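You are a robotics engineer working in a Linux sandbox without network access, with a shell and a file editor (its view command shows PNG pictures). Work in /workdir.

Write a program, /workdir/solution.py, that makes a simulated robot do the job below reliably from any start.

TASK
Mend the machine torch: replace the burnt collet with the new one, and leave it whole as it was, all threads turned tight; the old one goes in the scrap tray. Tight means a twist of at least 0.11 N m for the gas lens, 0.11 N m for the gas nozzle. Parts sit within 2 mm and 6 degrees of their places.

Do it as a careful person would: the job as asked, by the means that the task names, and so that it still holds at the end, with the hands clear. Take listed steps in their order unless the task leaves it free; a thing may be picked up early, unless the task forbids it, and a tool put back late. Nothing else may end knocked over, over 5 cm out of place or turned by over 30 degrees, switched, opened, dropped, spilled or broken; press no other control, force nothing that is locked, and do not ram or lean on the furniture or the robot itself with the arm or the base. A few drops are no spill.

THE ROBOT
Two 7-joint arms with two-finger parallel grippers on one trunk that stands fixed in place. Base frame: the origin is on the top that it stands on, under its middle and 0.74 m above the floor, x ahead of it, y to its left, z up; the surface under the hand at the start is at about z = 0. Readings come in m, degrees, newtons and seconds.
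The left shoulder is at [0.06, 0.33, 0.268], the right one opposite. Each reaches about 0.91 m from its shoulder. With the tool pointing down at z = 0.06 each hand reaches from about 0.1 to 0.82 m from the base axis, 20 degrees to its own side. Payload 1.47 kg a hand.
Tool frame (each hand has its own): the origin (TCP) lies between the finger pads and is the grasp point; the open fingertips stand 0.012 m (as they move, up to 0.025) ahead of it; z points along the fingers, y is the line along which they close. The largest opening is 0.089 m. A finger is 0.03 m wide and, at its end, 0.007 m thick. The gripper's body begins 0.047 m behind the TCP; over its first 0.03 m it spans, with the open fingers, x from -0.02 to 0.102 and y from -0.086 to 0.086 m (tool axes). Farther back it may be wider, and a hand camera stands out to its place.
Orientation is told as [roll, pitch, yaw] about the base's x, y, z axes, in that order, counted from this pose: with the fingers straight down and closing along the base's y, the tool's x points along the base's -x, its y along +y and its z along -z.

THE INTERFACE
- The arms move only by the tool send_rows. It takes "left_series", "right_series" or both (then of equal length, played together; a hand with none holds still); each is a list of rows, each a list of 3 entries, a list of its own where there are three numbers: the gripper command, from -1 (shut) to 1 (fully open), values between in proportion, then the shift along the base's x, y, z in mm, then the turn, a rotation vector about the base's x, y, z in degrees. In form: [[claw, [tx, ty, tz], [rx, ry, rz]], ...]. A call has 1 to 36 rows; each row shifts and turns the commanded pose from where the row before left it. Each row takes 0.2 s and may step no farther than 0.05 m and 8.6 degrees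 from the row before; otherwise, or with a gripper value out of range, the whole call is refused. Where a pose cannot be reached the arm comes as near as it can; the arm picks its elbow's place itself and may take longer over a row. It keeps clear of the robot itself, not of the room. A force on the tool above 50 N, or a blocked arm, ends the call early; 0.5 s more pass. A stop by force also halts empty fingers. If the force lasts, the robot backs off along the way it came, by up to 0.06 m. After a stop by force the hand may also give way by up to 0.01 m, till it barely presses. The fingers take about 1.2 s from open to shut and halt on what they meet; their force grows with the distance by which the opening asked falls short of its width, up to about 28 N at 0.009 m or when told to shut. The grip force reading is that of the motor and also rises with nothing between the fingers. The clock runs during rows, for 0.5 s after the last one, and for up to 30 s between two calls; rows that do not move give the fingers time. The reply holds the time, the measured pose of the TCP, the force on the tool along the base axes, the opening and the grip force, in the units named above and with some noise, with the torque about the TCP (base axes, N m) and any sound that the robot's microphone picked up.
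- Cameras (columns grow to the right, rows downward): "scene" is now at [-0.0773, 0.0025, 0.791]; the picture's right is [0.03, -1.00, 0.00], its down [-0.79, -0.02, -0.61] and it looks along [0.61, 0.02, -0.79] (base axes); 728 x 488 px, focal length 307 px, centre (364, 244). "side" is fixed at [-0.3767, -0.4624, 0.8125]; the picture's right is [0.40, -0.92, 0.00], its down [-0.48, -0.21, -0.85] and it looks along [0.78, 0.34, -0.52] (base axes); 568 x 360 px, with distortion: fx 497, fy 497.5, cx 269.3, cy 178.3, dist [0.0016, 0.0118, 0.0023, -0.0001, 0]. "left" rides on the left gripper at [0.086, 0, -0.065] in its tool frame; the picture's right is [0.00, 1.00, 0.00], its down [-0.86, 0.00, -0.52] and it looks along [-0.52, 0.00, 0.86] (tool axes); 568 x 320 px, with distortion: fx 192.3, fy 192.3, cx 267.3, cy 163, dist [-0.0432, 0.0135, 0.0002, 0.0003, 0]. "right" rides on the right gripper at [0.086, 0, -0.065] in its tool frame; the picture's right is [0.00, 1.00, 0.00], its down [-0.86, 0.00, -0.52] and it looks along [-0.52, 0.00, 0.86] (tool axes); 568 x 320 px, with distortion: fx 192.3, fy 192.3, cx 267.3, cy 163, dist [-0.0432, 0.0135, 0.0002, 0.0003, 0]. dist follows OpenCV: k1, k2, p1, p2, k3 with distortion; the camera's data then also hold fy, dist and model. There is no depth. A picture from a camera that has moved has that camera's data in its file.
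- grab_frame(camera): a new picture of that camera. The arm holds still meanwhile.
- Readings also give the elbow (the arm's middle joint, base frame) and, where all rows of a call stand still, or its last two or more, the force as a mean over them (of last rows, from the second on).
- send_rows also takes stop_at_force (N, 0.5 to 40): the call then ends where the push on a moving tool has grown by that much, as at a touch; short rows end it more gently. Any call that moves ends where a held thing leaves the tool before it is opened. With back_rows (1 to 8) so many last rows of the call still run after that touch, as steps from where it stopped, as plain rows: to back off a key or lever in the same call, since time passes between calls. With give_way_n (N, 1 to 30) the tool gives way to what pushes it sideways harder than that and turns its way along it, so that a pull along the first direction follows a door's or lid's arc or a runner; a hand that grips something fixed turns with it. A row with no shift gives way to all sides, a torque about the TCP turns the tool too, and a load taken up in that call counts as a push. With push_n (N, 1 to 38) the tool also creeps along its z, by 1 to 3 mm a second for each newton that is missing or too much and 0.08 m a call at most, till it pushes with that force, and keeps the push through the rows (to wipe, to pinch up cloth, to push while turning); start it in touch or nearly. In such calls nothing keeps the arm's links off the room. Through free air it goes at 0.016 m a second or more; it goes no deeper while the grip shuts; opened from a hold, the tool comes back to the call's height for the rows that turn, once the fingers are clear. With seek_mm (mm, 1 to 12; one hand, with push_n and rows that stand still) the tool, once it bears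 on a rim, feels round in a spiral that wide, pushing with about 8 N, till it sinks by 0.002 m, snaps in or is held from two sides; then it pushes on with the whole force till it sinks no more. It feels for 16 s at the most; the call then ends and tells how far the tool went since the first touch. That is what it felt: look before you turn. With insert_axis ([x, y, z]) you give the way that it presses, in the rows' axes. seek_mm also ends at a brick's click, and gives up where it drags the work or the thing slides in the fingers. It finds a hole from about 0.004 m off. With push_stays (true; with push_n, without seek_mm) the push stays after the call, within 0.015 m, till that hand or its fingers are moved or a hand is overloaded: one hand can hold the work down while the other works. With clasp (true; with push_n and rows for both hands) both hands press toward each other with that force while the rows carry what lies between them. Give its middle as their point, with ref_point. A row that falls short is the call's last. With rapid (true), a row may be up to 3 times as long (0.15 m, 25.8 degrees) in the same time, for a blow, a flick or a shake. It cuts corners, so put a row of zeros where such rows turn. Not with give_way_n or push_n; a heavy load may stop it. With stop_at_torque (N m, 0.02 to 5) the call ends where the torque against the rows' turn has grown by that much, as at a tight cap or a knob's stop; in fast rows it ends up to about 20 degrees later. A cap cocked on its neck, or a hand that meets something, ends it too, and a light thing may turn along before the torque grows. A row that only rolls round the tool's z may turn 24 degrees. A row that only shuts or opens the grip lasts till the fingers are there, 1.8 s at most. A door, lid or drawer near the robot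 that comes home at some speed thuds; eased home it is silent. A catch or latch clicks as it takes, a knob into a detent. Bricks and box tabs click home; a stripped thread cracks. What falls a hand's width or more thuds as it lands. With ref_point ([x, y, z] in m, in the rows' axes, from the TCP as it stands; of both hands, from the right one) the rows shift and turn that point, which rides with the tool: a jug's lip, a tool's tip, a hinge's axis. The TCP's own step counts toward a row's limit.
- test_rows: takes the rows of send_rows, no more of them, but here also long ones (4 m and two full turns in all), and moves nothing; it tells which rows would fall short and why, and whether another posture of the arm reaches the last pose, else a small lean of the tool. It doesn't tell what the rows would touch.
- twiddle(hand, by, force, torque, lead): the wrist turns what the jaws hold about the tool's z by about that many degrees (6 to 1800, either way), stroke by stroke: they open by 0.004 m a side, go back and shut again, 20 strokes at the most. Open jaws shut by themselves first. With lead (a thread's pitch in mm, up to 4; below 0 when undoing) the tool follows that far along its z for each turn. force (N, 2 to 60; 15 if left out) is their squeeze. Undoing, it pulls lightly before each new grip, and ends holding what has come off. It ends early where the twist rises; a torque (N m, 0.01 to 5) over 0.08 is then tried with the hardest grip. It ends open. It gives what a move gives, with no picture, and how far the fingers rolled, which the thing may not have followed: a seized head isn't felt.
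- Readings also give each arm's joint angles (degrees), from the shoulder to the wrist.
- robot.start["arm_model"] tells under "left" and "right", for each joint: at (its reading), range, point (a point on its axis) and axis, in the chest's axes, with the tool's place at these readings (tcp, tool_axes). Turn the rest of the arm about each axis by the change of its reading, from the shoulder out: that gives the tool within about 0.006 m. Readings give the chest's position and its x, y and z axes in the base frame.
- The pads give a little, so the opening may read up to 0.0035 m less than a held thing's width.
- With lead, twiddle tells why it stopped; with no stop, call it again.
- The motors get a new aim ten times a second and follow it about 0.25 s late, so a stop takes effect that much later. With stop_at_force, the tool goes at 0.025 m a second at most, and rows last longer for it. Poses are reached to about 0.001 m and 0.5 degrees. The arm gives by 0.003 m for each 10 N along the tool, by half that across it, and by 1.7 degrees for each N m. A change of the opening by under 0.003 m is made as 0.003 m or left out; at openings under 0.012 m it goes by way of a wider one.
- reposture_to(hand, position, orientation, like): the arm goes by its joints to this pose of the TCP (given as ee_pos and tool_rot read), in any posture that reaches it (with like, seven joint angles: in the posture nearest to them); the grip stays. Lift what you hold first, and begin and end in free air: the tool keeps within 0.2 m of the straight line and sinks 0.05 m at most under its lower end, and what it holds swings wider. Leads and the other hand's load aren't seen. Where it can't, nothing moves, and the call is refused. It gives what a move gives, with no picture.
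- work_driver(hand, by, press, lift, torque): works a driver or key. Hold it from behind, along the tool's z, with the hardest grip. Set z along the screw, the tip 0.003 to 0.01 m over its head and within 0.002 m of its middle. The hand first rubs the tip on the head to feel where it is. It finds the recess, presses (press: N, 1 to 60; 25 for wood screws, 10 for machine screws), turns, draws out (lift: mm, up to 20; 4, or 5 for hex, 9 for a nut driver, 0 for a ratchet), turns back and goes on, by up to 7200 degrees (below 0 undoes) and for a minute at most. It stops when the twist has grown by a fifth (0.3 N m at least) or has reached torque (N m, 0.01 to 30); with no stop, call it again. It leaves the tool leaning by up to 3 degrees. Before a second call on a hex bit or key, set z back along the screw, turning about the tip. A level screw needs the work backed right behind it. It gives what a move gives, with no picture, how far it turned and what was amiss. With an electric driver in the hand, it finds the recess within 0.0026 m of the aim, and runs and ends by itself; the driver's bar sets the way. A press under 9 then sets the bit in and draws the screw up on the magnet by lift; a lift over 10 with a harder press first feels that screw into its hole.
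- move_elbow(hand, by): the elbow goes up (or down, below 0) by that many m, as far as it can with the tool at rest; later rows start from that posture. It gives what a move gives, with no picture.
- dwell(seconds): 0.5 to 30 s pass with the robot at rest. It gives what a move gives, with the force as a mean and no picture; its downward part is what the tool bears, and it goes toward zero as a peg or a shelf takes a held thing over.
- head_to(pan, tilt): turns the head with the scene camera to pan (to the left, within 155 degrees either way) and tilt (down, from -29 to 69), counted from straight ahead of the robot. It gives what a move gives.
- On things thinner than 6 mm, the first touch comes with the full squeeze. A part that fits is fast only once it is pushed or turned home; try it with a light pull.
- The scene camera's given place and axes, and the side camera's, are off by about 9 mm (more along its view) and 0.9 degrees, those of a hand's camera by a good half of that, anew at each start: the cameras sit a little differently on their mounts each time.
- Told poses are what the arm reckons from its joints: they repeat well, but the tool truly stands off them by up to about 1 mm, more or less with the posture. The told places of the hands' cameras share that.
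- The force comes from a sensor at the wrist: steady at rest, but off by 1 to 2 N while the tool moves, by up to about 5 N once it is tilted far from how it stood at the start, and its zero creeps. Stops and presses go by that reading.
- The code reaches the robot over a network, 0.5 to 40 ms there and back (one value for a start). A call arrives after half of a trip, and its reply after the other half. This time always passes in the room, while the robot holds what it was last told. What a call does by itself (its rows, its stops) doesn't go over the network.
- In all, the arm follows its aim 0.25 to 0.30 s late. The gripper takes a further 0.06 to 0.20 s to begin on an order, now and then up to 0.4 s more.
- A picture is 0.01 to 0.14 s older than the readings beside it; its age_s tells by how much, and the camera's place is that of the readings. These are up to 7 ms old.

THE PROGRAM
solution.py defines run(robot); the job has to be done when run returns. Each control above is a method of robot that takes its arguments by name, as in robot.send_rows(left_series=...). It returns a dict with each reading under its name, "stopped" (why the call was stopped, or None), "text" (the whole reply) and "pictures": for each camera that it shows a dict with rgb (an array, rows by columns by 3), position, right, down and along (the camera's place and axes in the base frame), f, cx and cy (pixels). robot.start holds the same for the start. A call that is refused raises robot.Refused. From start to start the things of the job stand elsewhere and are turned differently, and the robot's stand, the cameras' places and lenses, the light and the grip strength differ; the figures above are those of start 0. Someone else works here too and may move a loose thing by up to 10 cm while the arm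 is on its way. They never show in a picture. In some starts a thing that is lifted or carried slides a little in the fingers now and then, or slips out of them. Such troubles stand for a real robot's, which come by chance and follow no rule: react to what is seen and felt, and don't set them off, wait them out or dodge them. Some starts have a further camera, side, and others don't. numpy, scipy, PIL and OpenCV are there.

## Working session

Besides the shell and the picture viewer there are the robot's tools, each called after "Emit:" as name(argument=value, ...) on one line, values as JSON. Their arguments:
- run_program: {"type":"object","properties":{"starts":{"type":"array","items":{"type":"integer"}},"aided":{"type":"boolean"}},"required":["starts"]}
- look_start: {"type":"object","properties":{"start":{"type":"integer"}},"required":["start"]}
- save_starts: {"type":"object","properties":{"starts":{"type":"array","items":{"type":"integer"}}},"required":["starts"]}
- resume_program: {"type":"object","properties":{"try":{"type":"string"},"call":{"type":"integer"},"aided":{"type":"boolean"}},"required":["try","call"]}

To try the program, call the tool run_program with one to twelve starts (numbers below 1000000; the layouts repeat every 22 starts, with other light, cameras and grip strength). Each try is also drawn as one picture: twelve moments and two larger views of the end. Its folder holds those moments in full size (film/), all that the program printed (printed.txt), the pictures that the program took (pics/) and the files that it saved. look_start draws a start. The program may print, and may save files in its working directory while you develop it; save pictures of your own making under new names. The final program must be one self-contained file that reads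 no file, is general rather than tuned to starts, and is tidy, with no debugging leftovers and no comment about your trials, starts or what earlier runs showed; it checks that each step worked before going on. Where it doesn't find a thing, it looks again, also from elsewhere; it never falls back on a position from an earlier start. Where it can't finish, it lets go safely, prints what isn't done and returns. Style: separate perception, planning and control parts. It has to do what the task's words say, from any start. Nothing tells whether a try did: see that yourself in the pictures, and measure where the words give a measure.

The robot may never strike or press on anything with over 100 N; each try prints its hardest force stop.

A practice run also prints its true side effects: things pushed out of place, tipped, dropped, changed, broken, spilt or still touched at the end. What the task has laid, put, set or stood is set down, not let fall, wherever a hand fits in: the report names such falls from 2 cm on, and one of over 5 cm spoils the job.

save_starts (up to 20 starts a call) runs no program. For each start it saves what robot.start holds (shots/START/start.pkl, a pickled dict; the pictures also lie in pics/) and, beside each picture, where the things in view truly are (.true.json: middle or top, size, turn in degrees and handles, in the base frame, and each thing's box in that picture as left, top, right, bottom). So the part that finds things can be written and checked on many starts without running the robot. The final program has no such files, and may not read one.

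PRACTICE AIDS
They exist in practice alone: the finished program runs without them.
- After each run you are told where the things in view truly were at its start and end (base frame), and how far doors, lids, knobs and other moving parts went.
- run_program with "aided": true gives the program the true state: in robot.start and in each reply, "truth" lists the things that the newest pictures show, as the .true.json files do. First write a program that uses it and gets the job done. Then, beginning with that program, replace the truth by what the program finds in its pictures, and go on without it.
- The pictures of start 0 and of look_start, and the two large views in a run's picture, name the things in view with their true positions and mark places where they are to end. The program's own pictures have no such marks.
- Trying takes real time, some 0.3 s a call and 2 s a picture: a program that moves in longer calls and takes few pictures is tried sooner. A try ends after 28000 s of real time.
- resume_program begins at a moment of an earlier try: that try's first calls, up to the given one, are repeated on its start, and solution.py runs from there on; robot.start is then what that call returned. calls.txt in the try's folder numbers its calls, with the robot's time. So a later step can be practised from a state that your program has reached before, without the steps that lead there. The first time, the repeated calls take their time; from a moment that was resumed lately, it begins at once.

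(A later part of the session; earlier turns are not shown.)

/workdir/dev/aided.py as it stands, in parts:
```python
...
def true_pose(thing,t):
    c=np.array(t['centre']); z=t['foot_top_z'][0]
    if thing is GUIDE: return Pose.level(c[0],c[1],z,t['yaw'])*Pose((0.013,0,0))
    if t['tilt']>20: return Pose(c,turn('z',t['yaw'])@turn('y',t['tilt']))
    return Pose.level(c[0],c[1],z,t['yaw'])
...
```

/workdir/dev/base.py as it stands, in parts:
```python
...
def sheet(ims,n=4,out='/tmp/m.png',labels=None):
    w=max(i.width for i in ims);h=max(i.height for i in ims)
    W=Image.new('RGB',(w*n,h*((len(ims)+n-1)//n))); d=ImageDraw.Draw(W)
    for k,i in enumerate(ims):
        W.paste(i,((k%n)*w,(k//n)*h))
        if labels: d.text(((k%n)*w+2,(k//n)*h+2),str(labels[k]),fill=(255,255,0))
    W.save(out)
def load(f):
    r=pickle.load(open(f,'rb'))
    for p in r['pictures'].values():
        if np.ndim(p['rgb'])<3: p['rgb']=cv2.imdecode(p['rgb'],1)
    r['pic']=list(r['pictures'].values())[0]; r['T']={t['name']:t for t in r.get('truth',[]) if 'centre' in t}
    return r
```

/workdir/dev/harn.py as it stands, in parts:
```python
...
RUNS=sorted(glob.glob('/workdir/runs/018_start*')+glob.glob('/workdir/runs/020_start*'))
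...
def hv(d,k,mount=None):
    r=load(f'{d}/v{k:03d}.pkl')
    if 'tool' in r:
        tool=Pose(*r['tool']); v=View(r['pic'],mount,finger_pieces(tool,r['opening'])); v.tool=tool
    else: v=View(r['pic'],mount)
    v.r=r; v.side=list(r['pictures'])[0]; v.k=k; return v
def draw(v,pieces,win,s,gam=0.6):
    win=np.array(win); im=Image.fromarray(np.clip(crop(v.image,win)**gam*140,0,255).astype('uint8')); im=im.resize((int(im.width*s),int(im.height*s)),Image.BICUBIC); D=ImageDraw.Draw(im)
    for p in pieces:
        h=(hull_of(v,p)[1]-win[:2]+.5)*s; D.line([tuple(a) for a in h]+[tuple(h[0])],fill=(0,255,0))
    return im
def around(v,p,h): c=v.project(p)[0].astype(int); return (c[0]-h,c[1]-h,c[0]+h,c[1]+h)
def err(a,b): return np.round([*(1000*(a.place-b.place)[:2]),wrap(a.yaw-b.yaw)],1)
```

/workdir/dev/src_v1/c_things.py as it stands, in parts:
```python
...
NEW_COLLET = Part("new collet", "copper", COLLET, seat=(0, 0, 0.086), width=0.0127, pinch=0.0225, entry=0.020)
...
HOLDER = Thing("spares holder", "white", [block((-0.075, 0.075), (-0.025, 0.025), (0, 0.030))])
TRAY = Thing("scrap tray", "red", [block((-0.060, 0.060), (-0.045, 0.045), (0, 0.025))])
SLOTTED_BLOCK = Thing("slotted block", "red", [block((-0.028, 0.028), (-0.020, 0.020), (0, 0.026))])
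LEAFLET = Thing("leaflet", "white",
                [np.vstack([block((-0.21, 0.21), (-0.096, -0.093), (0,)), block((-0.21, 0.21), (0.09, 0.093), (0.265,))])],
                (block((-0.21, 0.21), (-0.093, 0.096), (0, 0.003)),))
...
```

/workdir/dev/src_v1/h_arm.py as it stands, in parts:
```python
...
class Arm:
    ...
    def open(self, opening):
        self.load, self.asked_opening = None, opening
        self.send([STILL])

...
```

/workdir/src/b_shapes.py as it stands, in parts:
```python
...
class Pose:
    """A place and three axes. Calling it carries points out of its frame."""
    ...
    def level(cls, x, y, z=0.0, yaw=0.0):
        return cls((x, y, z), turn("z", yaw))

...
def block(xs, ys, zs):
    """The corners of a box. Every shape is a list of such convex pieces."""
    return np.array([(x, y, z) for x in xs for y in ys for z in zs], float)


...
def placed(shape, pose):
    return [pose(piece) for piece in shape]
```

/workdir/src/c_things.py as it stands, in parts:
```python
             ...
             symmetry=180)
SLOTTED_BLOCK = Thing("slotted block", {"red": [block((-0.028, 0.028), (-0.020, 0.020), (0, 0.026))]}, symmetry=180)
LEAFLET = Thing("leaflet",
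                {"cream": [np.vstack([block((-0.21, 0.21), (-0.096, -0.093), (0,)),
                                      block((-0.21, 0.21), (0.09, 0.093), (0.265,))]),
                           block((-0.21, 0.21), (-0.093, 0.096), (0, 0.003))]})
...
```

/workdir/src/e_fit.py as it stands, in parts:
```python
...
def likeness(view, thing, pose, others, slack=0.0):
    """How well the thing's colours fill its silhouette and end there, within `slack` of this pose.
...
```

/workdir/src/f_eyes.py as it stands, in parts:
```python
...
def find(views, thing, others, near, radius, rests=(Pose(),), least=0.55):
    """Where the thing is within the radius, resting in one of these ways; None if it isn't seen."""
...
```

```bash
cd /workdir; cat src/g_plan.py src/h_arm.py
```

```text
# ----------------------------------------------------------------------------
# Planning
# ----------------------------------------------------------------------------

FINGER_REACH = 0.0245    # from the TCP to the tips of nearly shut fingers
FINGER_ROOM = 0.016     # how much wider than a part the fingers open round it
FULL_OPENING = 0.0887
WRIST_BACK, WRIST_ASIDE, ARM_STRETCH = 0.247, 0.076, 0.632
MOST_SWING = 115.0      # of the hand's camera, from pointing away from the shoulder


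def tool_axes(yaw, tilt=0.0):
    """The fingers point down, tilted toward the camera's side, which lies at `yaw`."""
    return turn("z", yaw) @ turn("y", -tilt) @ np.diag([1.0, -1.0, -1.0])


def tilt_of(tool):
    return float(np.degrees(np.arccos(np.clip(-tool.axes[2, 2], -1, 1))))


def hand_balls(opening):
    """Balls (x, y, z, radius) that fill out the hand, in the tool's frame."""
    balls = [(0.086, 0, -0.068, 0.024), (0.05, 0, -0.085, 0.015),
             (0, 0, -0.13, 0.048), (0, 0, -0.18, 0.045), (0, 0, -0.24, 0.05)]
    for side in (-1, 1):
        balls += [(x, side * (opening / 2 + 0.004), z, 0.0045)
                  for x in (-0.011, 0, 0.011) for z in (0.019, 0.010, 0.001)]
        balls += [(x, side * (opening / 2 + 0.007), -0.012, 0.009) for x in (-0.007, 0.007)]
        balls += [(0, side * (opening / 2 + 0.013), -0.030, 0.017),
                  (0, side * (opening / 2 + 0.022), -0.058, 0.020), (0, side * 0.02, -0.09, 0.04)]
    return np.array(balls)


def held_balls(part, grip):
    corners = np.vstack([piece[::4] if len(piece) > 8 else piece for piece in part.shape])
    return np.column_stack([grip(corners), np.zeros(len(corners))])


def between(start, end, spin, share):
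    """The pose part way along a straight move that turns by `spin` about the vertical."""
    rest = turn("z", -spin) @ end.axes @ start.axes.T
    lean = Rotation.from_rotvec(share * Rotation.from_matrix(rest).as_rotvec()).as_matrix()
    return Pose(start.place + share * (end.place - start.place), turn("z", share * spin) @ lean @ start.axes)


class Planner:
    """Chooses one arm's poses and ways among the things in `world` (thing: pose)."""

    def __init__(self, side, shoulders, world):
        self.side, self.world = side, world
        self.shoulder = shoulders[side]
        self.fixtures = [(HEAD_POST, Pose())] + [(ARM_FOOT, Pose.level(*at[:2])) for at in shoulders.values()]

    def bearing(self, place):
        return heading(place - self.shoulder)

    def swing(self, tool):
        return wrap(tool.yaw - self.bearing(tool.place))

    def stretch(self, tool):
        """How far the arm's two long links have to span."""
        along = tool.axes[:, 2]
        back = self.shoulder - (tool.place - WRIST_BACK * along)
        axial = back @ along
        return float(np.hypot(np.linalg.norm(back - axial * along) - WRIST_ASIDE, axial))

    def reaches(self, tool):
        return self.stretch(tool) <= ARM_STRETCH and apart(tool.place, self.shoulder) > 0.19

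    def gaps(self, tools, balls, skip=()):
        """For each pose, the room between the hand and forearm and each thing but those to skip."""
        centres = []
        for tool in tools:
            wrist = tool((0, 0, -WRIST_BACK))
            forearm = wrist + np.outer((0.12, 0.24, 0.36, 0.48), self.shoulder + 0.2 * UP - wrist)
            centres.append(np.vstack([tool(balls[:, :3]), forearm]))
        centres, radii = np.vstack(centres), np.concatenate([balls[:, 3], np.full(4, 0.055)])
        things = [item for item in self.world.items() if item[0] not in skip] + self.fixtures
        return np.column_stack([(thing.distance(pose.inverse()(centres)).reshape(len(tools), -1) - radii).min(1)
                                for thing, pose in things])

    def costs(self, tools, opening, skip=(), rise=0.0):
        """How awkward each pose is, with room to rise from it; infinite if it can't be taken."""
        costs = np.full(len(tools), np.inf)
        fit = [k for k, tool in enumerate(tools)
               if abs(self.swing(tool)) <= MOST_SWING and self.reaches(tool) and self.reaches(tool.raised(rise))]
        if fit:
            balls = hand_balls(opening)
            gaps = self.gaps([tools[k].raised(h) for k in fit for h in (0, rise)], balls, skip)
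            for k, gap in zip(fit, gaps.reshape(len(fit), 2, -1).min(1)):
                tool = tools[k]
                over_bench = (tool(balls[:, :3])[:, 2] - balls[:, 3]).min()
                if gap.min() > 0.002 and over_bench > -0.001:
                    costs[k] = (4 * (np.maximum(1 - gap / 0.035, 0) ** 2).sum() + (tilt_of(tool) / 12) ** 2
                                + 0.5 * (self.swing(tool) / MOST_SWING) ** 2
                                + max(self.stretch(tool) - 0.60, 0) / 0.04)
        return costs

    def best(self, tools, opening, skip=(), rise=0.0):
        """The least awkward of these poses, and its cost."""
        costs = self.costs(tools, opening, skip, rise)
        return tools[int(np.argmin(costs))], float(costs.min())

    def placing(self, part, grip, berth):
        """The tool's pose that holds the part at its berth, and the cost of it."""
        spins = range(0, 360, 15) if berth.any_way_round else berth.spins
        tools = [berth.pose * Pose(axes=turn("z", spin)) * grip.inverse() for spin in spins]
        return self.best(tools, part.width + FINGER_ROOM, {part, *berth.support}, berth.entry)

    def grasp(self, part, origin, berth):
        """The best grasp for taking the part from one berth to another, and its cost."""
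        chosen = None, np.inf
        for tools in grasps(part, origin.pose):
            tool, cost = self.best(tools, part.width + FINGER_ROOM, {part, *origin.support}, origin.entry)
            if cost < chosen[1]:
                cost += self.placing(part, grip_on(part, origin.pose, tool), berth)[1]
                chosen = min(chosen, (tool, cost), key=lambda option: option[1])
        return chosen

    def within_reach(self, tool):
        """This pose, drawn in toward the shoulder as far as it has to be."""
        inward = turn("z", self.bearing(tool.place)) @ (-0.005, 0, 0)
        while self.stretch(tool) > ARM_STRETCH and apart(tool.place, self.shoulder) > 0.3:
            tool = tool.shifted(inward)
        return tool

    def way(self, start, goal, swing, balls, skip=()):
        """Legs (pose, spin) up, across and down, no higher than keeps the hand clear.

        `swing` is the camera's present swing, with the full turns that the wrist has made.
        """
        spin = wrap(self.bearing(goal.place) - self.bearing(start.place)) + self.swing(goal) - swing
        wanted = np.minimum(self.gaps([start, goal], balls, skip).min(0) - 0.003, 0.025)
        options = []
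        for height in np.arange(min(start.place[2], goal.place[2]), 0.46, 0.03):
            first, second = (self.within_reach(end.raised(max(height - end.place[2], 0))) for end in (start, goal))
            legs = [(first, 0.0), (second, spin), (goal, 0.0)]
            tools = [tool for begin, (end, turning) in zip((start, first, second), legs)
                     for tool in steps(begin, end, turning, 0.012)]
            options.append(((self.gaps(tools, balls, skip) - wanted).min(), legs))
            if options[-1][0] >= 0:
                break
        return max(options, key=lambda option: option[0])[1]

    def rest_pose(self):
        """Out to its own side, clear of the work and of the scene camera's view."""
        bearing = 65.0 * np.sign(self.shoulder[1])
        place = self.shoulder + turn("z", bearing) @ (0.33, 0, 0.15)
        return Pose(place, tool_axes(bearing - 90.0 * np.sign(bearing)))

    def free_spot(self, part, torch):
        """A place near the torch where the part can stand, with room for the hand round it."""
        spots = [torch * Pose.level(x, y) for x in np.arange(-0.14, 0.13, 0.02) for y in np.arange(-0.14, 0.15, 0.02)]
        feet = np.array([spot.place for spot in spots])
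        room = np.min([thing.distance(pose.inverse()(feet + 0.005 * UP))
                       for thing, pose in [*self.world.items(), *self.fixtures] if thing is not part], axis=0)
        scores = []
        for spot, gap in zip(spots, room):
            over = Pose(spot.place + 0.15 * UP, tool_axes(0))
            scores.append(min(gap, 0.075) - 0.1 * apart(spot.place, torch.place)
                          - 2 * max(self.stretch(over) - 0.59, 0) - max(0.28 - apart(spot.place, self.shoulder), 0)
                          - max(0.2 - apart(spot.place, (0, 0)), 0))
        return spots[int(np.argmax(scores))]


def steps(start, end, spin, length, angle=8.0):
    """Poses evenly along a straight move, no farther apart than this; the last is its end."""
    rest = Rotation.from_matrix(turn("z", -spin) @ end.axes @ start.axes.T).magnitude()
    count = max(np.linalg.norm(end.place - start.place) / length, (abs(spin) + np.degrees(rest)) / angle, 1)
    count = int(np.ceil(count))
    return [between(start, end, spin, (k + 1) / count) for k in range(count)]


@dataclass
class Berth:
    """Where a part stands or is to stand."""
    pose: Pose
    entry: float = 0.015        # how far over it the part is free to move sideways
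    support: tuple = ()         # the things that the fingers have to come close to
    fitted: bool = False        # whether the part goes into or onto something
    any_way_round: bool = True
    spins: tuple = (0,)


def grasps(part, pose):
    """Lists of grasps of a part, each list with one tilt, the easiest first."""
    if upright(pose):
        yaws = range(0, 360, 15) if part.round else (pose.yaw, pose.yaw + 180)
        for tilt in (0,) if part.thread else (0, 10, 20, 30, 40):
            tips = pose((0, 0, part.pinch + 0.005 * np.tan(np.radians(tilt))))
            yield [Pose(tips, tool_axes(yaw, tilt)) * Pose((0, 0, -FINGER_REACH)) for yaw in yaws]


def grip_on(part, pose, tool):
    """The part's pose in the tool's frame once the fingers have shut on it and centred it."""
    grip = tool.inverse() * pose
    return grip.shifted((0, -grip((0, 0, part.pinch))[1], 0))


# ----------------------------------------------------------------------------
# Control
# ----------------------------------------------------------------------------

STILL = (np.zeros(3), np.zeros(3))
MOST_ROWS = 36


class Arm:
    """Moves one arm and its gripper. `aim` is the commanded pose and `tool` the measured one."""

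    def __init__(self, robot, side, planner):
        self.robot, self.side, self.planner = robot, side, planner
        self.readings = robot.start
        self.aim, self.asked_opening = self.tool, self.opening
        self.load, self.grip = None, None
        model = robot.start["arm_model"][side]
        self.wrist_sense = -np.sign(np.dot(model["axis"][6], model["tool_axes"][2]))

    def reading(self, name):
        return np.array(self.readings[f"{self.side}_{name}"], float)

    @property
    def tool(self):
        axes = Rotation.from_euler("xyz", self.reading("tool_rot"), degrees=True).as_matrix()
        return Pose(self.reading("ee_pos"), axes @ np.diag([-1.0, 1.0, -1.0]))

    @property
    def opening(self):
        return float(self.reading("width"))

    @property
    def swing(self):
        """The camera's swing from pointing away from the shoulder, as the wrist is wound."""
        wound = self.wrist_sense * self.reading("joint angles")[6]
        return wound + wrap(self.planner.swing(self.tool) - wound)

    def holds(self, part):
        return part.width - 0.0032 < self.opening < part.width + 0.004

    def send(self, moves, **options):
        """Plays (shift, turn) rows, and tells whether something stopped them."""
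        claw = float(np.clip(2 * self.asked_opening / FULL_OPENING - 1, -1, 1))
        # The robot takes shifts in tenths of a millimetre, so each row makes up for the one before.
        totals = np.round(np.cumsum([np.zeros(3)] + [shift for shift, _ in moves], axis=0), 4)
        moves = list(zip(np.diff(totals, axis=0), (spin for _, spin in moves)))
        for first in range(0, len(moves), MOST_ROWS):
            batch, before = moves[first:first + MOST_ROWS], self.aim
            rows = [[claw, np.round(1000 * shift, 1).tolist(), spin.tolist()] for shift, spin in batch]
            self.readings = self.robot.send_rows(**{f"{self.side}_series": rows}, **options)
            for shift, spin in batch:
                self.aim = Pose(self.aim.place + shift,
                                Rotation.from_rotvec(spin, degrees=True).as_matrix() @ self.aim.axes)
            stopped = self.readings["stopped"]
            if stopped and "on the row's line" in stopped:
                way = self.aim.place - before.place
                self.aim = before.shifted(way * ((self.tool.place - before.place) @ way) / (way @ way + 1e-12))
            elif stopped or "push_n" in options or np.linalg.norm(self.aim.place - self.tool.place) > 0.005:
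                self.aim = self.tool
            if self.load and not self.holds(self.load):
                part, self.load = self.load, None
                raise Setback(f"the {part.name} has left the fingers")
            if stopped:
                return True
        return False

    def follow(self, legs, pace=0.04, **options):
        """Goes straight from pose to pose; each leg is (pose, spin about the vertical)."""
        tools = [self.aim]
        for goal, spin in legs:
            tools += steps(tools[-1], goal, spin, pace) + [goal]
        moves = [(b.place - a.place, Rotation.from_matrix(b.axes @ a.axes.T).as_rotvec(degrees=True))
                 for a, b in zip(tools, tools[1:])]
        return self.send(moves, **options)

    def move(self, goal, pace=0.03):
        if self.follow([(goal, wrap(goal.yaw - self.aim.yaw))], pace):
            raise Setback("the hand has met something")

    def true_up(self):
        """After a free upright move, any sideways gap from the aim is an error in keeping track of it."""
        tool = self.tool
        self.aim = Pose((*tool.place[:2], self.aim.place[2]), turn("z", self.aim.yaw - tool.yaw) @ tool.axes)

    def travel(self, goal):
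        """Goes round and over the things on the bench to this pose."""
        balls = hand_balls(self.opening)
        if self.load:
            balls = np.vstack([balls, held_balls(self.load, self.grip)])
        legs = self.planner.way(self.aim, goal, self.swing, balls, {self.load})
        if self.follow(legs, 0.03 if self.load else 0.04):
            raise Setback("the hand has met something")
        if np.linalg.norm(self.tool.place - goal.place) > 0.004:
            raise Setback("the arm has fallen short")

    def feel(self, goal, force, pace=0.005):
        """Goes slowly toward the goal, and tells whether it touched something on the way."""
        return self.follow([(goal, wrap(goal.yaw - self.aim.yaw))], pace, stop_at_force=force)

    def seek(self, force=6):
        """Feels round in a spiral till the held part sinks, then pushes it home."""
        self.send([STILL] * 2, push_n=force, seek_mm=4, insert_axis=[0, 0, -1])

    def roll(self, degrees, rate, lead=0.0, **options):
        """Turns about the vertical, rising by `lead` for each turn to the left."""
        count = int(np.ceil(abs(degrees) / rate))
        row = (lead * degrees / 360 / max(count, 1) * UP, degrees / max(count, 1) * UP)
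        return self.send([row] * count + [STILL], **options)

    def twist(self, count=3):
        """The mean torque with which the held part resists a turn to the right."""
        torques = []
        for _ in range(count):
            self.send([STILL])
            torques.append(self.reading("wrist_torque")[2])
        return float(np.mean(torques))

    def open(self, opening):
        self.load, self.asked_opening = None, opening
        self.send([STILL])

    def shut_on(self, part, grip):
        self.asked_opening = 0.0
        self.send([STILL])
        if not self.holds(part):
            raise Setback(f"the fingers have missed the {part.name}")
        self.load, self.grip = part, grip
```

```bash
cd /workdir; cat src/i_job.py; cat dev/aided.py dev/build.sh dev/base.py dev/harn.py dev/sheet.py
```

```text
# ----------------------------------------------------------------------------
# The job
# ----------------------------------------------------------------------------

STROKE = 220.0
TIGHT = 0.11
TRAY_FLOOR = 0.004
SMALL_HOLE, HOLE_DEPTH = (0.05, 0, 0.030), 0.024


class Job:
    def __init__(self, robot):
        self.robot, self.world, self.berths = robot, {}, {}
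        start = robot.start
        shoulders = {side: np.add(start["chest position"], start["arm_model"][side]["point"][0])
                     for side in ("left", "right")}
        self.arms = [Arm(robot, side, Planner(side, shoulders, self.world)) for side in shoulders]
        self.arm = self.main = None
        self.eyes = Eyes(robot, self.world)
        self.steps = [(GUIDE, self.bench, "take the wire guide off"),
                      (NOZZLE, self.bench, "unscrew the gas nozzle"),
                      (LENS, self.bench, "unscrew the gas lens"),
                      (ELECTRODE, self.holder, "pull the electrode out"),
                      (OLD_COLLET, self.tray, "put the burnt collet in the scrap tray"),
                      (NEW_COLLET, self.seat, "fit the new collet"),
                      (ELECTRODE, self.seat, "fit the electrode"),
                      (LENS, self.seat, "screw the gas lens on"),
                      (NOZZLE, self.seat, "screw the gas nozzle on"),
                      (GUIDE, self.seat, "fit the wire guide")]

    def mend(self):
        self.survey()
        while self.steps:
            self.transfer(*self.steps[0])
            self.steps.pop(0)
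        self.arm.travel(self.arm.planner.rest_pose())

    # Where parts go

    def seat(self, part):
        return Berth(self.world[TORCH] * Pose(part.seat), part.entry + 0.007, (TORCH, *self.fitted()), True, part.round)

    def bench(self, part):
        return Berth(self.arm.planner.free_spot(part, self.world[TORCH]), any_way_round=part.round,
                     spins=range(0, 360, 15))

    def holder(self, part):
        return Berth(self.world[HOLDER] * Pose(SMALL_HOLE).raised(-HOLE_DEPTH), HOLE_DEPTH + 0.008, (HOLDER,), True)

    def tray(self, part):
        return Berth(self.world[TRAY].raised(TRAY_FLOOR), 0.03, (TRAY,))

    def fitted(self):
        return [part for part, berth in self.berths.items() if TORCH in berth.support]

    def settle(self, part, berth):
        self.berths[part], self.world[part] = berth, berth.pose

    # Looking about

    def survey(self):
        for arm in self.arms:
            arm.move(arm.aim.raised(max(0.4 - arm.aim.place[2], 0)))
            arm.travel(arm.planner.rest_pose())
        self.eyes.survey()
        top = Pose(self.world[TORCH].place + 0.2 * UP, tool_axes(0))
        self.seat_all()
        self.main = min(self.arms, key=lambda arm: arm.planner.stretch(top))
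        self.use(self.main)

    def seat_all(self):
        for part in (OLD_COLLET, ELECTRODE, LENS, NOZZLE, GUIDE):
            self.settle(part, self.seat(part))
        self.settle(NEW_COLLET, Berth(self.world[NEW_COLLET]))

    def use(self, arm):
        """Brings this arm to the work and the other to rest; its camera is calibrated on the torch."""
        if self.arm not in (None, arm):
            self.arm.travel(self.arm.planner.rest_pose())
        self.arm = arm
        if arm.side not in self.eyes.mounts:
            views = []
            torch = self.world[TORCH].place
            for swing, height in ((-105, 0.23), (-50, 0.19), (0, 0.25), (50, 0.19), (105, 0.23)):
                over = Pose(torch + height * UP, tool_axes(arm.planner.bearing(torch) + swing))
                arm.travel(arm.planner.within_reach(over))
                views.append(self.eyes.hand(arm))
            self.eyes.calibrate(arm.side, views)
            for part in self.fitted():
                self.settle(part, self.seat(part))

    # Moving parts

    def transfer(self, part, destination, words):
        for _ in range(4):
            try:
                self.pick(part, destination(part))
                self.put(part, destination)
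                print(f"Done: {words}.")
                return
            except Setback as setback:
                print(f"Trying again, since {setback}.")
                self.recover(part)
        raise Trouble(f"the {part.name} could not be moved")

    def pick(self, part, berth):
        origin = self.berths[part]
        options = [(arm, *arm.planner.grasp(part, origin, berth)) for arm in self.arms]
        arm, grasp, cost = min(options, key=lambda option: option[2] + 3 * (option[0] is not self.main))
        if not np.isfinite(cost):
            raise Trouble(f"no hand can take the {part.name} where it has to go")
        self.use(arm)
        over = max(piece[:, 2].max() for piece in part.shape) - part.pinch + 0.012
        arm.open(part.width + FINGER_ROOM + 0.004)
        arm.travel(arm.planner.within_reach(grasp.raised(over)))
        found = self.eyes.locate(part, self.eyes.hand(arm))
        if found is None:
            raise Setback(f"the {part.name} is not where it was")
        if TORCH not in origin.support:
            if apart(found.place, origin.pose.place) > 0.006:
                raise Setback(f"the {part.name} has been moved")
            if not part.round:
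                grasp = found * origin.pose.inverse() * grasp
            else:
                grasp = grasp.shifted(found.place - origin.pose.place)
            origin.pose = self.world[part] = found
        arm.move(grasp.raised(over - 0.006))
        if arm.feel(grasp, 4):
            raise Setback(f"a finger has met something by the {part.name}")
        arm.shut_on(part, grip_on(part, origin.pose, arm.tool))
        if part.thread and TORCH in origin.support:
            self.unscrew(part, grasp)
        self.eyes.note_grip(arm, self.eyes.hand(arm))
        clear = arm.aim.raised(origin.pose.place[2] + origin.entry - (arm.tool * arm.grip).place[2])
        if arm.feel(clear, 8):
            raise Setback(f"the {part.name} has stuck")
        del self.world[part], self.berths[part]

    def put(self, part, destination):
        arm, berth = self.arm, destination(part)
        goal, cost = arm.planner.placing(part, arm.grip, berth)
        if not np.isfinite(cost):
            raise Setback(f"the {part.name} can't be put down from this grasp")
        arm.travel(goal.raised(berth.entry + 0.004))
        if self.eyes.check_grip(arm, self.eyes.hand(arm)):
            berth = destination(part) if berth.support else berth
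            goal, cost = arm.planner.placing(part, arm.grip, berth)
            arm.travel(goal.raised(berth.entry + 0.004))
            self.eyes.check_grip(arm, self.eyes.hand(arm))
        if berth.fitted:
            self.insert(part, goal.raised(part.thread), berth.entry - part.thread)
        else:
            arm.move(goal.raised(0.007))
            if not arm.feel(goal.raised(-0.008), 2, 0.002):
                raise Setback(f"the {part.name} has not met the ground")
        if part.thread and berth.fitted:
            self.screw_on(part, goal)
        resting = goal * arm.grip
        self.eyes.hand(arm)
        arm.open(part.width + FINGER_ROOM + 0.004)
        self.settle(part, replace(berth, pose=resting))
        arm.move(arm.planner.within_reach(arm.aim.raised(
            max(piece[:, 2].max() for piece in part.shape) - part.pinch + 0.012)))
        if self.eyes.locate(part, self.eyes.hand(arm)) is None:
            raise Setback(f"the {part.name} does not stand where it was put")

    def insert(self, part, goal, entry):
        """Lowers the part to the goal; where it bears on a rim, it feels for the way in."""
        arm = self.arm
        for _ in range(3):
            arm.move(goal.raised(entry - 0.003))
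            arm.feel(goal.raised(-0.006), 3, 0.004)
            if arm.tool.place[2] - goal.place[2] > 0.003:
                arm.seek()
            print("   short", arm.tool.place - goal.place)
            if arm.tool.place[2] - goal.place[2] < 0.003:
                return
            arm.move(arm.aim.raised(goal.place[2] + entry + 0.005 - arm.aim.place[2]))
        raise Setback(f"the {part.name} has not gone home")

    def rewind(self, part, place, swing):
        """Lets go of a threaded part and takes it again with the wrist turned to this swing."""
        arm, grip = self.arm, self.arm.grip
        arm.open(part.width + 0.014)
        arm.roll(swing - arm.swing, 23)
        arm.move(Pose(place, tool_axes(arm.aim.yaw)))
        arm.shut_on(part, grip)

    def unscrew(self, part, grasp):
        arm, turned = self.arm, 0.0
        for _ in range(12):
            stroke = STROKE / 2 - arm.swing
            arm.roll(stroke, 15, THREAD_PITCH)
            turned += stroke
            if turned * THREAD_PITCH / 360 > part.thread and not arm.feel(arm.aim.raised(0.005), 3, 0.0025):
                return
            self.rewind(part, grasp.place + min(turned * THREAD_PITCH / 360, part.thread) * UP, -STROKE / 2)
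        raise Trouble(f"the {part.name} does not come off its thread")

    def screw_on(self, part, goal):
        arm, turned = self.arm, 0.0
        for _ in range(10):
            self.rewind(part, goal.place + max(part.thread - turned * THREAD_PITCH / 360, 0) * UP, STROKE / 2)
            before = arm.swing
            seated = arm.roll(-STROKE, 12, THREAD_PITCH, stop_at_torque=0.07)
            turned += before - arm.swing
            if seated and self.tighten(part, goal):
                return
        raise Trouble(f"the {part.name} does not come tight")

    def tighten(self, part, goal):
        """Turns on by small steps till the part resists well over the twist asked, or the fingers slip."""
        arm, twists = self.arm, []
        if arm.swing < -STROKE / 2 + 10:
            self.rewind(part, goal.place, 0)
        for _ in range(7):
            arm.roll(-4, 2)
            twists.append(arm.twist())
            if len(twists) > 2 and min(twists[-2:]) > 2 * TIGHT:
                break
        print("twists", np.round(twists, 2))
        return np.mean(twists[-3:]) > 1.1 * TIGHT

    def recover(self, part):
        arm = self.arm
        if arm.load:
            raise Trouble("holding")
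        arm.open(min(arm.opening + 0.02, 0.06))
        arm.move(arm.planner.within_reach(arm.aim.raised(0.07)))
        self.eyes.hand(arm)
        pose = self.eyes.search(part, arm)
        if apart(pose.place, self.seat(part).pose.place) < 0.005:
            self.settle(part, self.seat(part))
        elif part is ELECTRODE and upright(pose):
            self.settle(part, self.holder(part))
        else:
            self.settle(part, Berth(pose))


def run(robot):
    job = Job(robot)
    try:
        job.mend()
    except (Trouble, Setback, robot.Refused) as trouble:
        print(f"Stopped, since {trouble}. Not done: {'; '.join(words for *_, words in job.steps)}.")


# ---- development only: perception from the truth
import pickle, time, traceback
np.set_printoptions(precision=4,suppress=True,linewidth=200)
NAMES={ELECTRODE:'pointed tungsten electrode'}
def tname(t): return NAMES.get(t,t.name)
def true_pose(thing,t):
    c=np.array(t['centre']); z=t['foot_top_z'][0]
    if thing is GUIDE: return Pose.level(c[0],c[1],z,t['yaw'])*Pose((0.013,0,0))
    if t['tilt']>20: return Pose(c,turn('z',t['yaw'])@turn('y',t['tilt']))
    return Pose.level(c[0],c[1],z,t['yaw'])
class Eyes:
    def __init__(s,robot,world):
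        s.current=None; s.robot,s.world,s.mounts,s.truth,s.n=robot,world,{},{},0; s.take(robot.start)
    def take(s,r):
        s.seen={t['name']:t for t in r.get('truth',[]) if 'centre' in t}
        for n,t in s.seen.items():
            o=s.truth.get(n)
            if o and (n in('scrap tray','spares holder','slotted block','leaflet','insulator ring') or n!=s.current) and np.abs(np.subtract(o['centre'],t['centre'])).max()>0.003: print('   MOVED',n,o['centre'],t['centre'],t['yaw'],t['tilt'])
        s.truth.update(s.seen)
    def grab(s,cam,arm=None):
        s.current=arm and arm.load and tname(arm.load); r=s.robot.grab_frame(camera=cam); s.take(r); s.n+=1
        extra={}
        if arm: extra=dict(tool=(arm.tool.place,arm.tool.axes),opening=arm.opening,load=arm.load and arm.load.name,grip=arm.load and (arm.grip.place,arm.grip.axes))
        r=dict(r); r['pictures']={k:dict(v,rgb=cv2.imencode('.png',np.asarray(v['rgb']))[1]) for k,v in r['pictures'].items()}
        pickle.dump(dict(r,**extra,tag=traceback.extract_stack()[-3].name),open('v%03d.pkl'%s.n,'wb'))
        if arm and arm.load and tname(arm.load) in s.seen:
            t=s.seen[tname(arm.load)]; g=arm.tool.inverse()*true_pose(arm.load,t)
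            print('   v%03d'%s.n,'held',arm.load.name,'off(mm,tool)',np.round(1000*(g.place-arm.grip.place),1),'tilt',t['tilt'],'yaw',t['yaw'],'z',t['foot_top_z'])
    def hand(s,arm): s.grab(arm.side,arm)
    def survey(s):
        s.grab('scene'); s.fill()
        p=s.world[TORCH].place
        s.robot.head_to(pan=heading(p),tilt=float(min(np.degrees(np.arctan2(0.8,np.hypot(p[0],p[1])+0.08)),69)))
        s.grab('scene'); s.fill()
    def fill(s):
        T=s.truth
        s.world[TORCH]=Pose.level(*T['gas nozzle']['centre'][:2],0,T['wire guide']['yaw'])
        for t in (HOLDER,TRAY,SLOTTED_BLOCK,LEAFLET,NEW_COLLET):
            if t.name in T: s.world[t]=true_pose(t,T[t.name])
    def calibrate(s,side,views):
        if not s.mounts: s.fill()
        s.mounts[side]=0
    def locate(s,part,view):
        t=s.seen.get(tname(part)); print('   v%03d locate'%s.n,part.name,t and (t['centre'],t['yaw'],t['tilt'],t['foot_top_z']))
        if not t or t['tilt']>20: return None
        return true_pose(part,t)
    def note_grip(s,arm,view): pass
    def check_grip(s,arm,view):
        t=s.seen.get(tname(arm.load)); changed=False
        for th in (HOLDER,TRAY):
            if th.name in s.seen and apart(s.seen[th.name]['centre'],s.world[th].place)>0.003: s.world[th]=true_pose(th,s.seen[th.name]); changed=True
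        if t:
            g=arm.tool.inverse()*true_pose(arm.load,t); d=g.place-arm.grip.place; d[1]=0
            if np.linalg.norm(d)>0.0022: print('   SLID',d,t); arm.grip=arm.grip.shifted(d); changed=True
        return changed
    def search(s,part,arm):
        s.grab('scene'); t=s.truth[tname(part)]; print('   search',tname(part) in s.seen,t); return true_pose(part,t)
_send=Arm.send
def send(self,moves,**o):
    try: return _send(self,moves,**o)
    finally:
        l=self.readings;h=self.side; st=traceback.extract_stack()
        extra=' | '.join(x for x in l['text'].split('\n') if not x.startswith(('clock','left_','right_','chest','head','left joints','right joints')))
        print('     ',h[0],'/'.join(f.name for f in st[-4:-1]),len(moves),'t',l['clock'],'p',l[h+'_ee_pos'],'e',np.round(1000*(self.tool.place-self.aim.place),1),'r',l[h+'_tool_rot'],'F',l[h+'_force'],'Tz',l[h+'_wrist_torque'][2],'w',l[h+'_width'],'j',[int(a) for a in l[h+'_joint angles']],extra[:400])
Arm.send=send
#!/bin/bash
cd /workdir; cat src/*.py "$@" > solution.py; python3 -c "import ast;ast.parse(open('solution.py').read())"
import pickle,glob,json,os,time
_src=''.join(open(f).read() for f in sorted(glob.glob('/workdir/src/*.py')))
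exec(compile(_src,'solution','exec'))
from PIL import Image,ImageDraw
np.set_printoptions(precision=4,suppress=True,linewidth=200)
def V(f,cal=None,own=()):
    r=pickle.load(open(f,'rb')); return View(list(r['pictures'].values())[0],cal,own)
def overlay(v,items,win=None,s=4,margin=15):
    if win is None: win=v.window([p for sh,po,_ in items for p in placed(sh,po)],margin)
    im=Image.fromarray(np.clip(crop(v.image,win)*120,0,255).astype('uint8')); im=im.resize((im.width*s,im.height*s),Image.BICUBIC); d=ImageDraw.Draw(im)
    for sh,po,hid in items:
        pts,_=outline(v,sh,po,hid)
        if len(pts):
            for u,w in (v.project(po(pts))-win[:2]+0.5)*s: d.point([u,w],fill=(0,255,0)); d.point([u-1,w],fill=(0,255,0))
    return im
def sheet(ims,n=4,out='/tmp/m.png',labels=None):
    w=max(i.width for i in ims);h=max(i.height for i in ims)
    W=Image.new('RGB',(w*n,h*((len(ims)+n-1)//n))); d=ImageDraw.Draw(W)
    for k,i in enumerate(ims):
        W.paste(i,((k%n)*w,(k//n)*h))
        if labels: d.text(((k%n)*w+2,(k//n)*h+2),str(labels[k]),fill=(255,255,0))
    W.save(out)
def load(f):
    r=pickle.load(open(f,'rb'))
    for p in r['pictures'].values():
        if np.ndim(p['rgb'])<3: p['rgb']=cv2.imdecode(p['rgb'],1)
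    r['pic']=list(r['pictures'].values())[0]; r['T']={t['name']:t for t in r.get('truth',[]) if 'centre' in t}
    return r
exec(open('/workdir/dev/base.py').read())
exec(open('/workdir/dev/aided.py').read().split('class Eyes')[0])
import sys
RUNS=sorted(glob.glob('/workdir/runs/018_start*')+glob.glob('/workdir/runs/020_start*'))
THINGS=[HOLDER,TRAY,SLOTTED_BLOCK,LEAFLET,NEW_COLLET,OLD_COLLET,ELECTRODE,LENS,NOZZLE,GUIDE]
BYNAME={t.name:t for t in THINGS}
def hv(d,k,mount=None):
    r=load(f'{d}/v{k:03d}.pkl')
    if 'tool' in r:
        tool=Pose(*r['tool']); v=View(r['pic'],mount,finger_pieces(tool,r['opening'])); v.tool=tool
    else: v=View(r['pic'],mount)
    v.r=r; v.side=list(r['pictures'])[0]; v.k=k; return v
def draw(v,pieces,win,s,gam=0.6):
    win=np.array(win); im=Image.fromarray(np.clip(crop(v.image,win)**gam*140,0,255).astype('uint8')); im=im.resize((int(im.width*s),int(im.height*s)),Image.BICUBIC); D=ImageDraw.Draw(im)
    for p in pieces:
        h=(hull_of(v,p)[1]-win[:2]+.5)*s; D.line([tuple(a) for a in h]+[tuple(h[0])],fill=(0,255,0))
    return im
def around(v,p,h): c=v.project(p)[0].astype(int); return (c[0]-h,c[1]-h,c[0]+h,c[1]+h)
def err(a,b): return np.round([*(1000*(a.place-b.place)[:2]),wrap(a.yaw-b.yaw)],1)
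exec(open('/workdir/dev/base.py').read())
import sys
d='/workdir/runs/'+sys.argv[1]; ids=eval(sys.argv[2]); win=eval(sys.argv[3]); sc=float(sys.argv[4]); n=int(sys.argv[5])
ims=[];lab=[]
for k in ids:
    r=load(f'{d}/v{k:03d}.pkl'); im=Image.fromarray(r['pic']['rgb'])
    if win: im=im.crop(win)
    ims.append(im.resize((int(im.width*sc),int(im.height*sc)),Image.BICUBIC)); lab.append(f"{k} {r['tag']} {r.get('load')}")
sheet(ims,n,labels=lab)
```

```bash
cd /workdir; cat > /tmp/t1.py <<'E'
exec(open('/workdir/dev/harn.py').read())
ims=[]
for d in ['/workdir/runs/020_start304','/workdir/runs/020_start300','/workdir/runs/018_start235','/workdir/runs/020_start305']:
    T={}
    for k in range(1,8): T.update(load(f'{d}/v{k:03d}.pkl')['T'])
    v=hv(d,2)
    print(d,{n:(t['centre'],t['yaw'],t.get('size'),t.get('tilt')) for n,t in T.items() if n in('leaflet','spares holder','scrap tray','slotted block','new collet','gas nozzle','wire guide')})
    pcs=[]
    for th in (LEAFLET,HOLDER,TRAY,SLOTTED_BLOCK,NEW_COLLET):
        if th.name in T: pcs+=placed(th.shape,true_pose(th,T[th.name]))
    ims.append(draw(v,pcs,(0,0,728,488),1.2,0.8))
sheet(ims,2)
E
python3 /tmp/t1.py; cat shots/0/pics/*scene*.true.json | head -60; ls shots/0 shots/0/pics
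```

```text
/workdir/runs/020_start304 {'new collet': ([0.542, -0.162, 0.016], 90.0, [0.013, 0.013, 0.031], 0), 'wire guide': ([0.634, -0.025, 0.12], 0.0, [0.053, 0.036, 0.07], 0), 'gas nozzle': ([0.6, -0.025, 0.118], 0.0, [0.036, 0.036, 0.054], 0), 'spares holder': ([0.41, -0.02, 0.015], 0.0, [0.15, 0.05, 0.03], 0), 'leaflet': ([0.77, 0.186, 0.133], 4.0, [0.42, 0.193, 0.265], 0), 'slotted block': ([0.4, -0.175, 0.014], 9.0, [0.056, 0.041, 0.028], 0), 'scrap tray': ([0.39, 0.1, 0.013], 0.0, [0.12, 0.09, 0.025], 0)}
/workdir/runs/020_start300 {'new collet': ([0.327, -0.181, 0.016], 80.0, [0.013, 0.013, 0.031], 0), 'wire guide': ([0.225, -0.134, 0.12], -90.0, [0.053, 0.036, 0.07], 0), 'gas nozzle': ([0.225, -0.1, 0.118], -90.0, [0.036, 0.036, 0.054], 0), 'spares holder': ([0.23, 0.09, 0.015], -90.0, [0.15, 0.05, 0.03], 0), 'slotted block': ([0.075, 0.1, 0.014], -81.0, [0.056, 0.041, 0.028], 0), 'scrap tray': ([0.35, 0.11, 0.013], -90.0, [0.12, 0.09, 0.025], 0), 'leaflet': ([0.553, -0.033, 0.133], -81.0, [0.42, 0.193, 0.265], 0)}
/workdir/runs/018_start235 {'new collet': ([0.678, -0.006, 0.016], 92.0, [0.013, 0.013, 0.031], 0), 'wire guide': ([0.566, 0.075, 0.12], 180.0, [0.053, 0.036, 0.07], 0), 'gas nozzle': ([0.6, 0.075, 0.118], 180.0, [0.036, 0.036, 0.054], 0), 'spares holder': ([0.79, 0.07, 0.015], 180.0, [0.15, 0.05, 0.03], 0), 'scrap tray': ([0.788, -0.028, 0.013], -170.0, [0.12, 0.09, 0.025], 0), 'slotted block': ([0.8, 0.225, 0.014], -171.0, [0.056, 0.041, 0.028], 0), 'leaflet': ([0.678, -0.243, 0.133], -174.0, [0.42, 0.193, 0.265], 0)}
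/workdir/runs/020_start305 {'new collet': ([0.351, 0.199, 0.016], -153.0, [0.013, 0.013, 0.031], 0), 'wire guide': ([0.225, -0.134, 0.12], -90.0, [0.053, 0.036, 0.07], 0), 'gas nozzle': ([0.225, -0.1, 0.118], -90.0, [0.036, 0.036, 0.054], 0), 'spares holder': ([0.23, 0.09, 0.015], -90.0, [0.15, 0.05, 0.03], 0), 'scrap tray': ([0.35, 0.11, 0.013], -90.0, [0.12, 0.09, 0.025], 0), 'slotted block': ([0.075, 0.1, 0.014], -81.0, [0.056, 0.041, 0.028], 0), 'leaflet': ([0.538, -0.045, 0.133], -96.0, [0.42, 0.193, 0.265], 0)}
{"time_s": 0.0, "things": [{"name": "insulator ring", "centre": [0.6, -0.075, 0.088], "size": [0.036, 0.036, 0.006], "yaw": 0.0, "tilt": 0, "foot_top_z": [0.085, 0.091]}, {"name": "new collet", "centre": [0.429, -0.155, 0.016], "size": [0.013, 0.013, 0.031], "yaw": -41.0, "tilt": 0, "foot_top_z": [0.0, 0.031], "box": [419, 269, 424, 278]}, {"name": "wire guide", "centre": [0.634, -0.075, 0.12], "size": [0.053, 0.036, 0.07], "yaw": 0.0, "tilt": 0, "foot_top_z": [0.085, 0.155], "box": [388, 190, 400, 207]}, {"name": "gas nozzle", "centre": [0.6, -0.075, 0.118], "size": [0.036, 0.036, 0.054], "yaw": 0.0, "tilt": 0, "foot_top_z": [0.091, 0.145], "box": [388, 199, 401, 218]}, {"name": "scrap", "top": [0.39, 0.05, 0.004], "size": [0.114, 0.084], "yaw": 0.0}, {"name": "slotted block", "centre": [0.4, -0.225, 0.014], "size": [0.056, 0.041, 0.028], "yaw": 9.0, "tilt": 0, "foot_top_z": [0.0, 0.028], "box": [436, 273, 455, 295]}, {"name": "scrap tray", "centre": [0.39, 0.05, 0.013], "size": [0.12, 0.09, 0.025], "yaw": 0.0, "tilt": 0, "foot_top_z": [0.0, 0.025], "box": [334, 264, 367, 305]}, {"name": "leaflet", "centre": [0.598, 0.224, 0.133], "size": [0.42, 0.193, 0.265], "yaw": 1.0, "tilt": 0, "foot_top_z": [0.0, 0.265], "box": [248, 144, 335, 286]}, {"name": "spares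 holder", "centre": [0.41, -0.07, 0.015], "size": [0.15, 0.05, 0.03], "yaw": 0.0, "tilt": 0, "foot_top_z": [0.0, 0.03], "box": [383, 255, 403, 305]}]}shots/0:
pics
start.pkl

shots/0/pics:
000_left.json
000_left.png
000_left.true.json
000_right.json
000_right.png
000_right.true.json
000_scene.json
000_scene.png
000_scene.true.json
000_side.json
000_side.png
000_side.true.json
```

View /tmp/m.png

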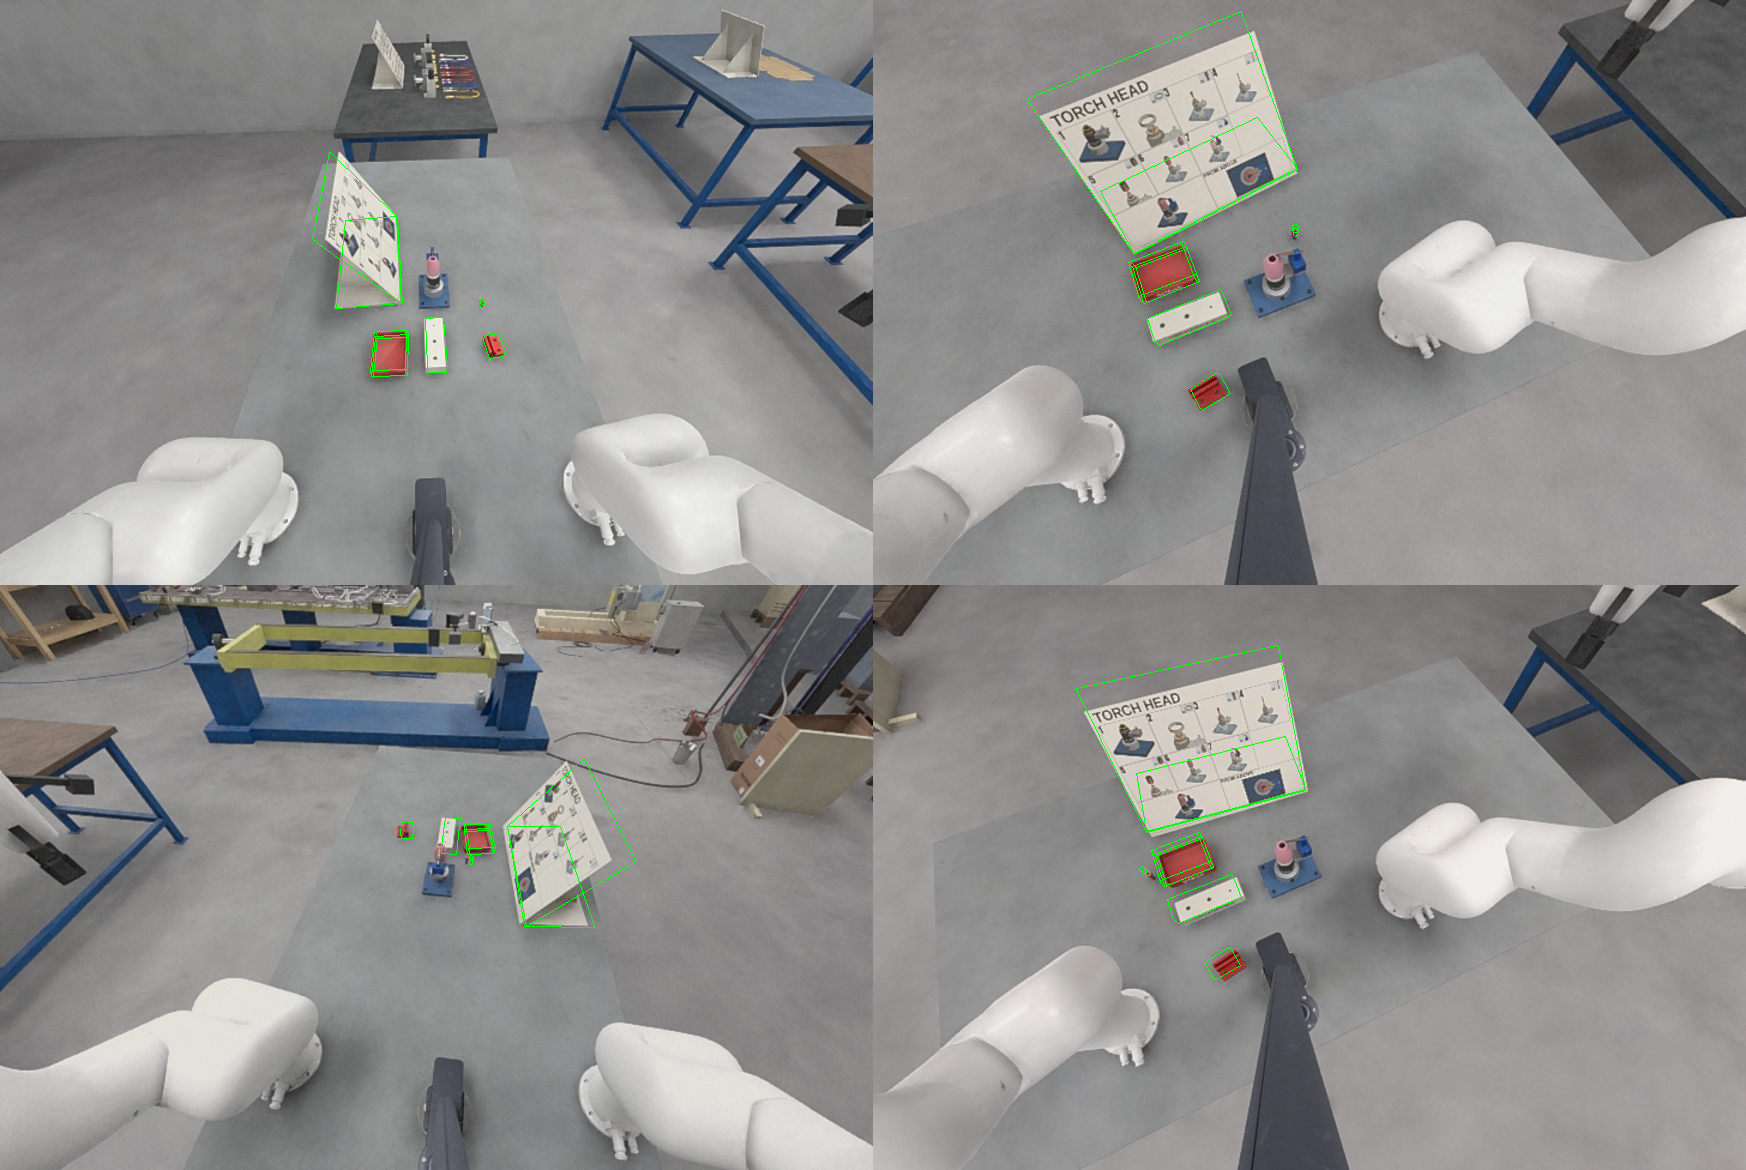

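```bash
cd /workdir; python3 - <<'E'
import re
s=open('src/c_things.py').read()
s=s.replace("block((-0.21, 0.21), (0.09, 0.093), (0.265,))","block((-0.21, 0.21), (0.042, 0.046), (0.265,))")
s=s.replace("block((-0.028, 0.028), (-0.020, 0.020), (0, 0.026))","block((-0.028, 0.028), (-0.020, 0.020), (0, 0.027))")
open('src/c_things.py','w').write(s)
E
cat > /tmp/t1.py <<'E'
exec(open('/workdir/dev/harn.py').read())
ims=[]
for d in ['/workdir/runs/020_start304','/workdir/runs/020_start300','/workdir/runs/018_start235','/workdir/runs/020_start305']:
    T={}
    for k in range(1,8): T.update(load(f'{d}/v{k:03d}.pkl')['T'])
    v=hv(d,2)
    po=true_pose(LEAFLET,T['leaflet'])
    pcs=placed(LEAFLET.shape,po)
    ims.append(draw(v,pcs,around(v,po((0,0,0.1)),130),2.5,0.8))
sheet(ims,2)
for d in RUNS:
    T={}
    for k in range(1,8): T.update(load(f'{d}/v{k:03d}.pkl')['T'])
    v=hv(d,2); t=time.time()
    torch=Pose.level(*T['gas nozzle']['centre'][:2],0,T['wire guide']['yaw'])
    f=find([v],LEAFLET,{},torch.place,0.6,least=0.4)
    print(d[-3:], f and err(f,true_pose(LEAFLET,T['leaflet'])), f and np.round(likeness(v,LEAFLET,f,{})[0],2),round(time.time()-t,1))
E
python3 /tmp/t1.py
```

```text
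223 [16.9 37.8  6. ] 0.71 0.2
225 [  91.2  -33.7 -177. ] 0.75 0.3
226 [15.6  7.1  5. ] 0.78 0.2
229 [  47.1   25.2 -157. ] 0.68 0.2
231 [21.3  3.   3. ] 0.76 0.2
233 [  -1.5   23.3 -168. ] 0.56 0.2
234 [-2.7  5.4  1. ] 0.82 0.3
235 [10.9  2.4 -6. ] 0.7 0.2
236 [ -14.1   46.5 -169. ] 0.72 0.2
237 [ 6.9 16.2  5. ] 0.78 0.2
239 [ 92.7  -4.7 176. ] 0.8 0.3
240 [   2.4   16.  -170. ] 0.66 0.2
300 [  81.3   20.6 -179. ] 0.8 0.3
301 [20.4 -9.5 -6. ] 0.74 0.2
302 [-12.6  -3.3   1. ] 0.78 0.2
303 [-5.5 22.4  5. ] 0.7 0.2
304 [19.5 18.2  6. ] 0.77 0.2
305 [ 72.2 -21.1 176. ] 0.76 0.2
306 [26.  33.1  0. ] 0.82 0.2
307 [18.5 33.7  7. ] 0.75 0.2
308 [24.3 22.5  9. ] 0.73 0.2
309 [-15.6  17.5   4. ] 0.69 0.3
310 [ 108.8   21.8 -176. ] 0.77 0.3
317 [-25.1   6.4   3. ] 0.77 0.3
```

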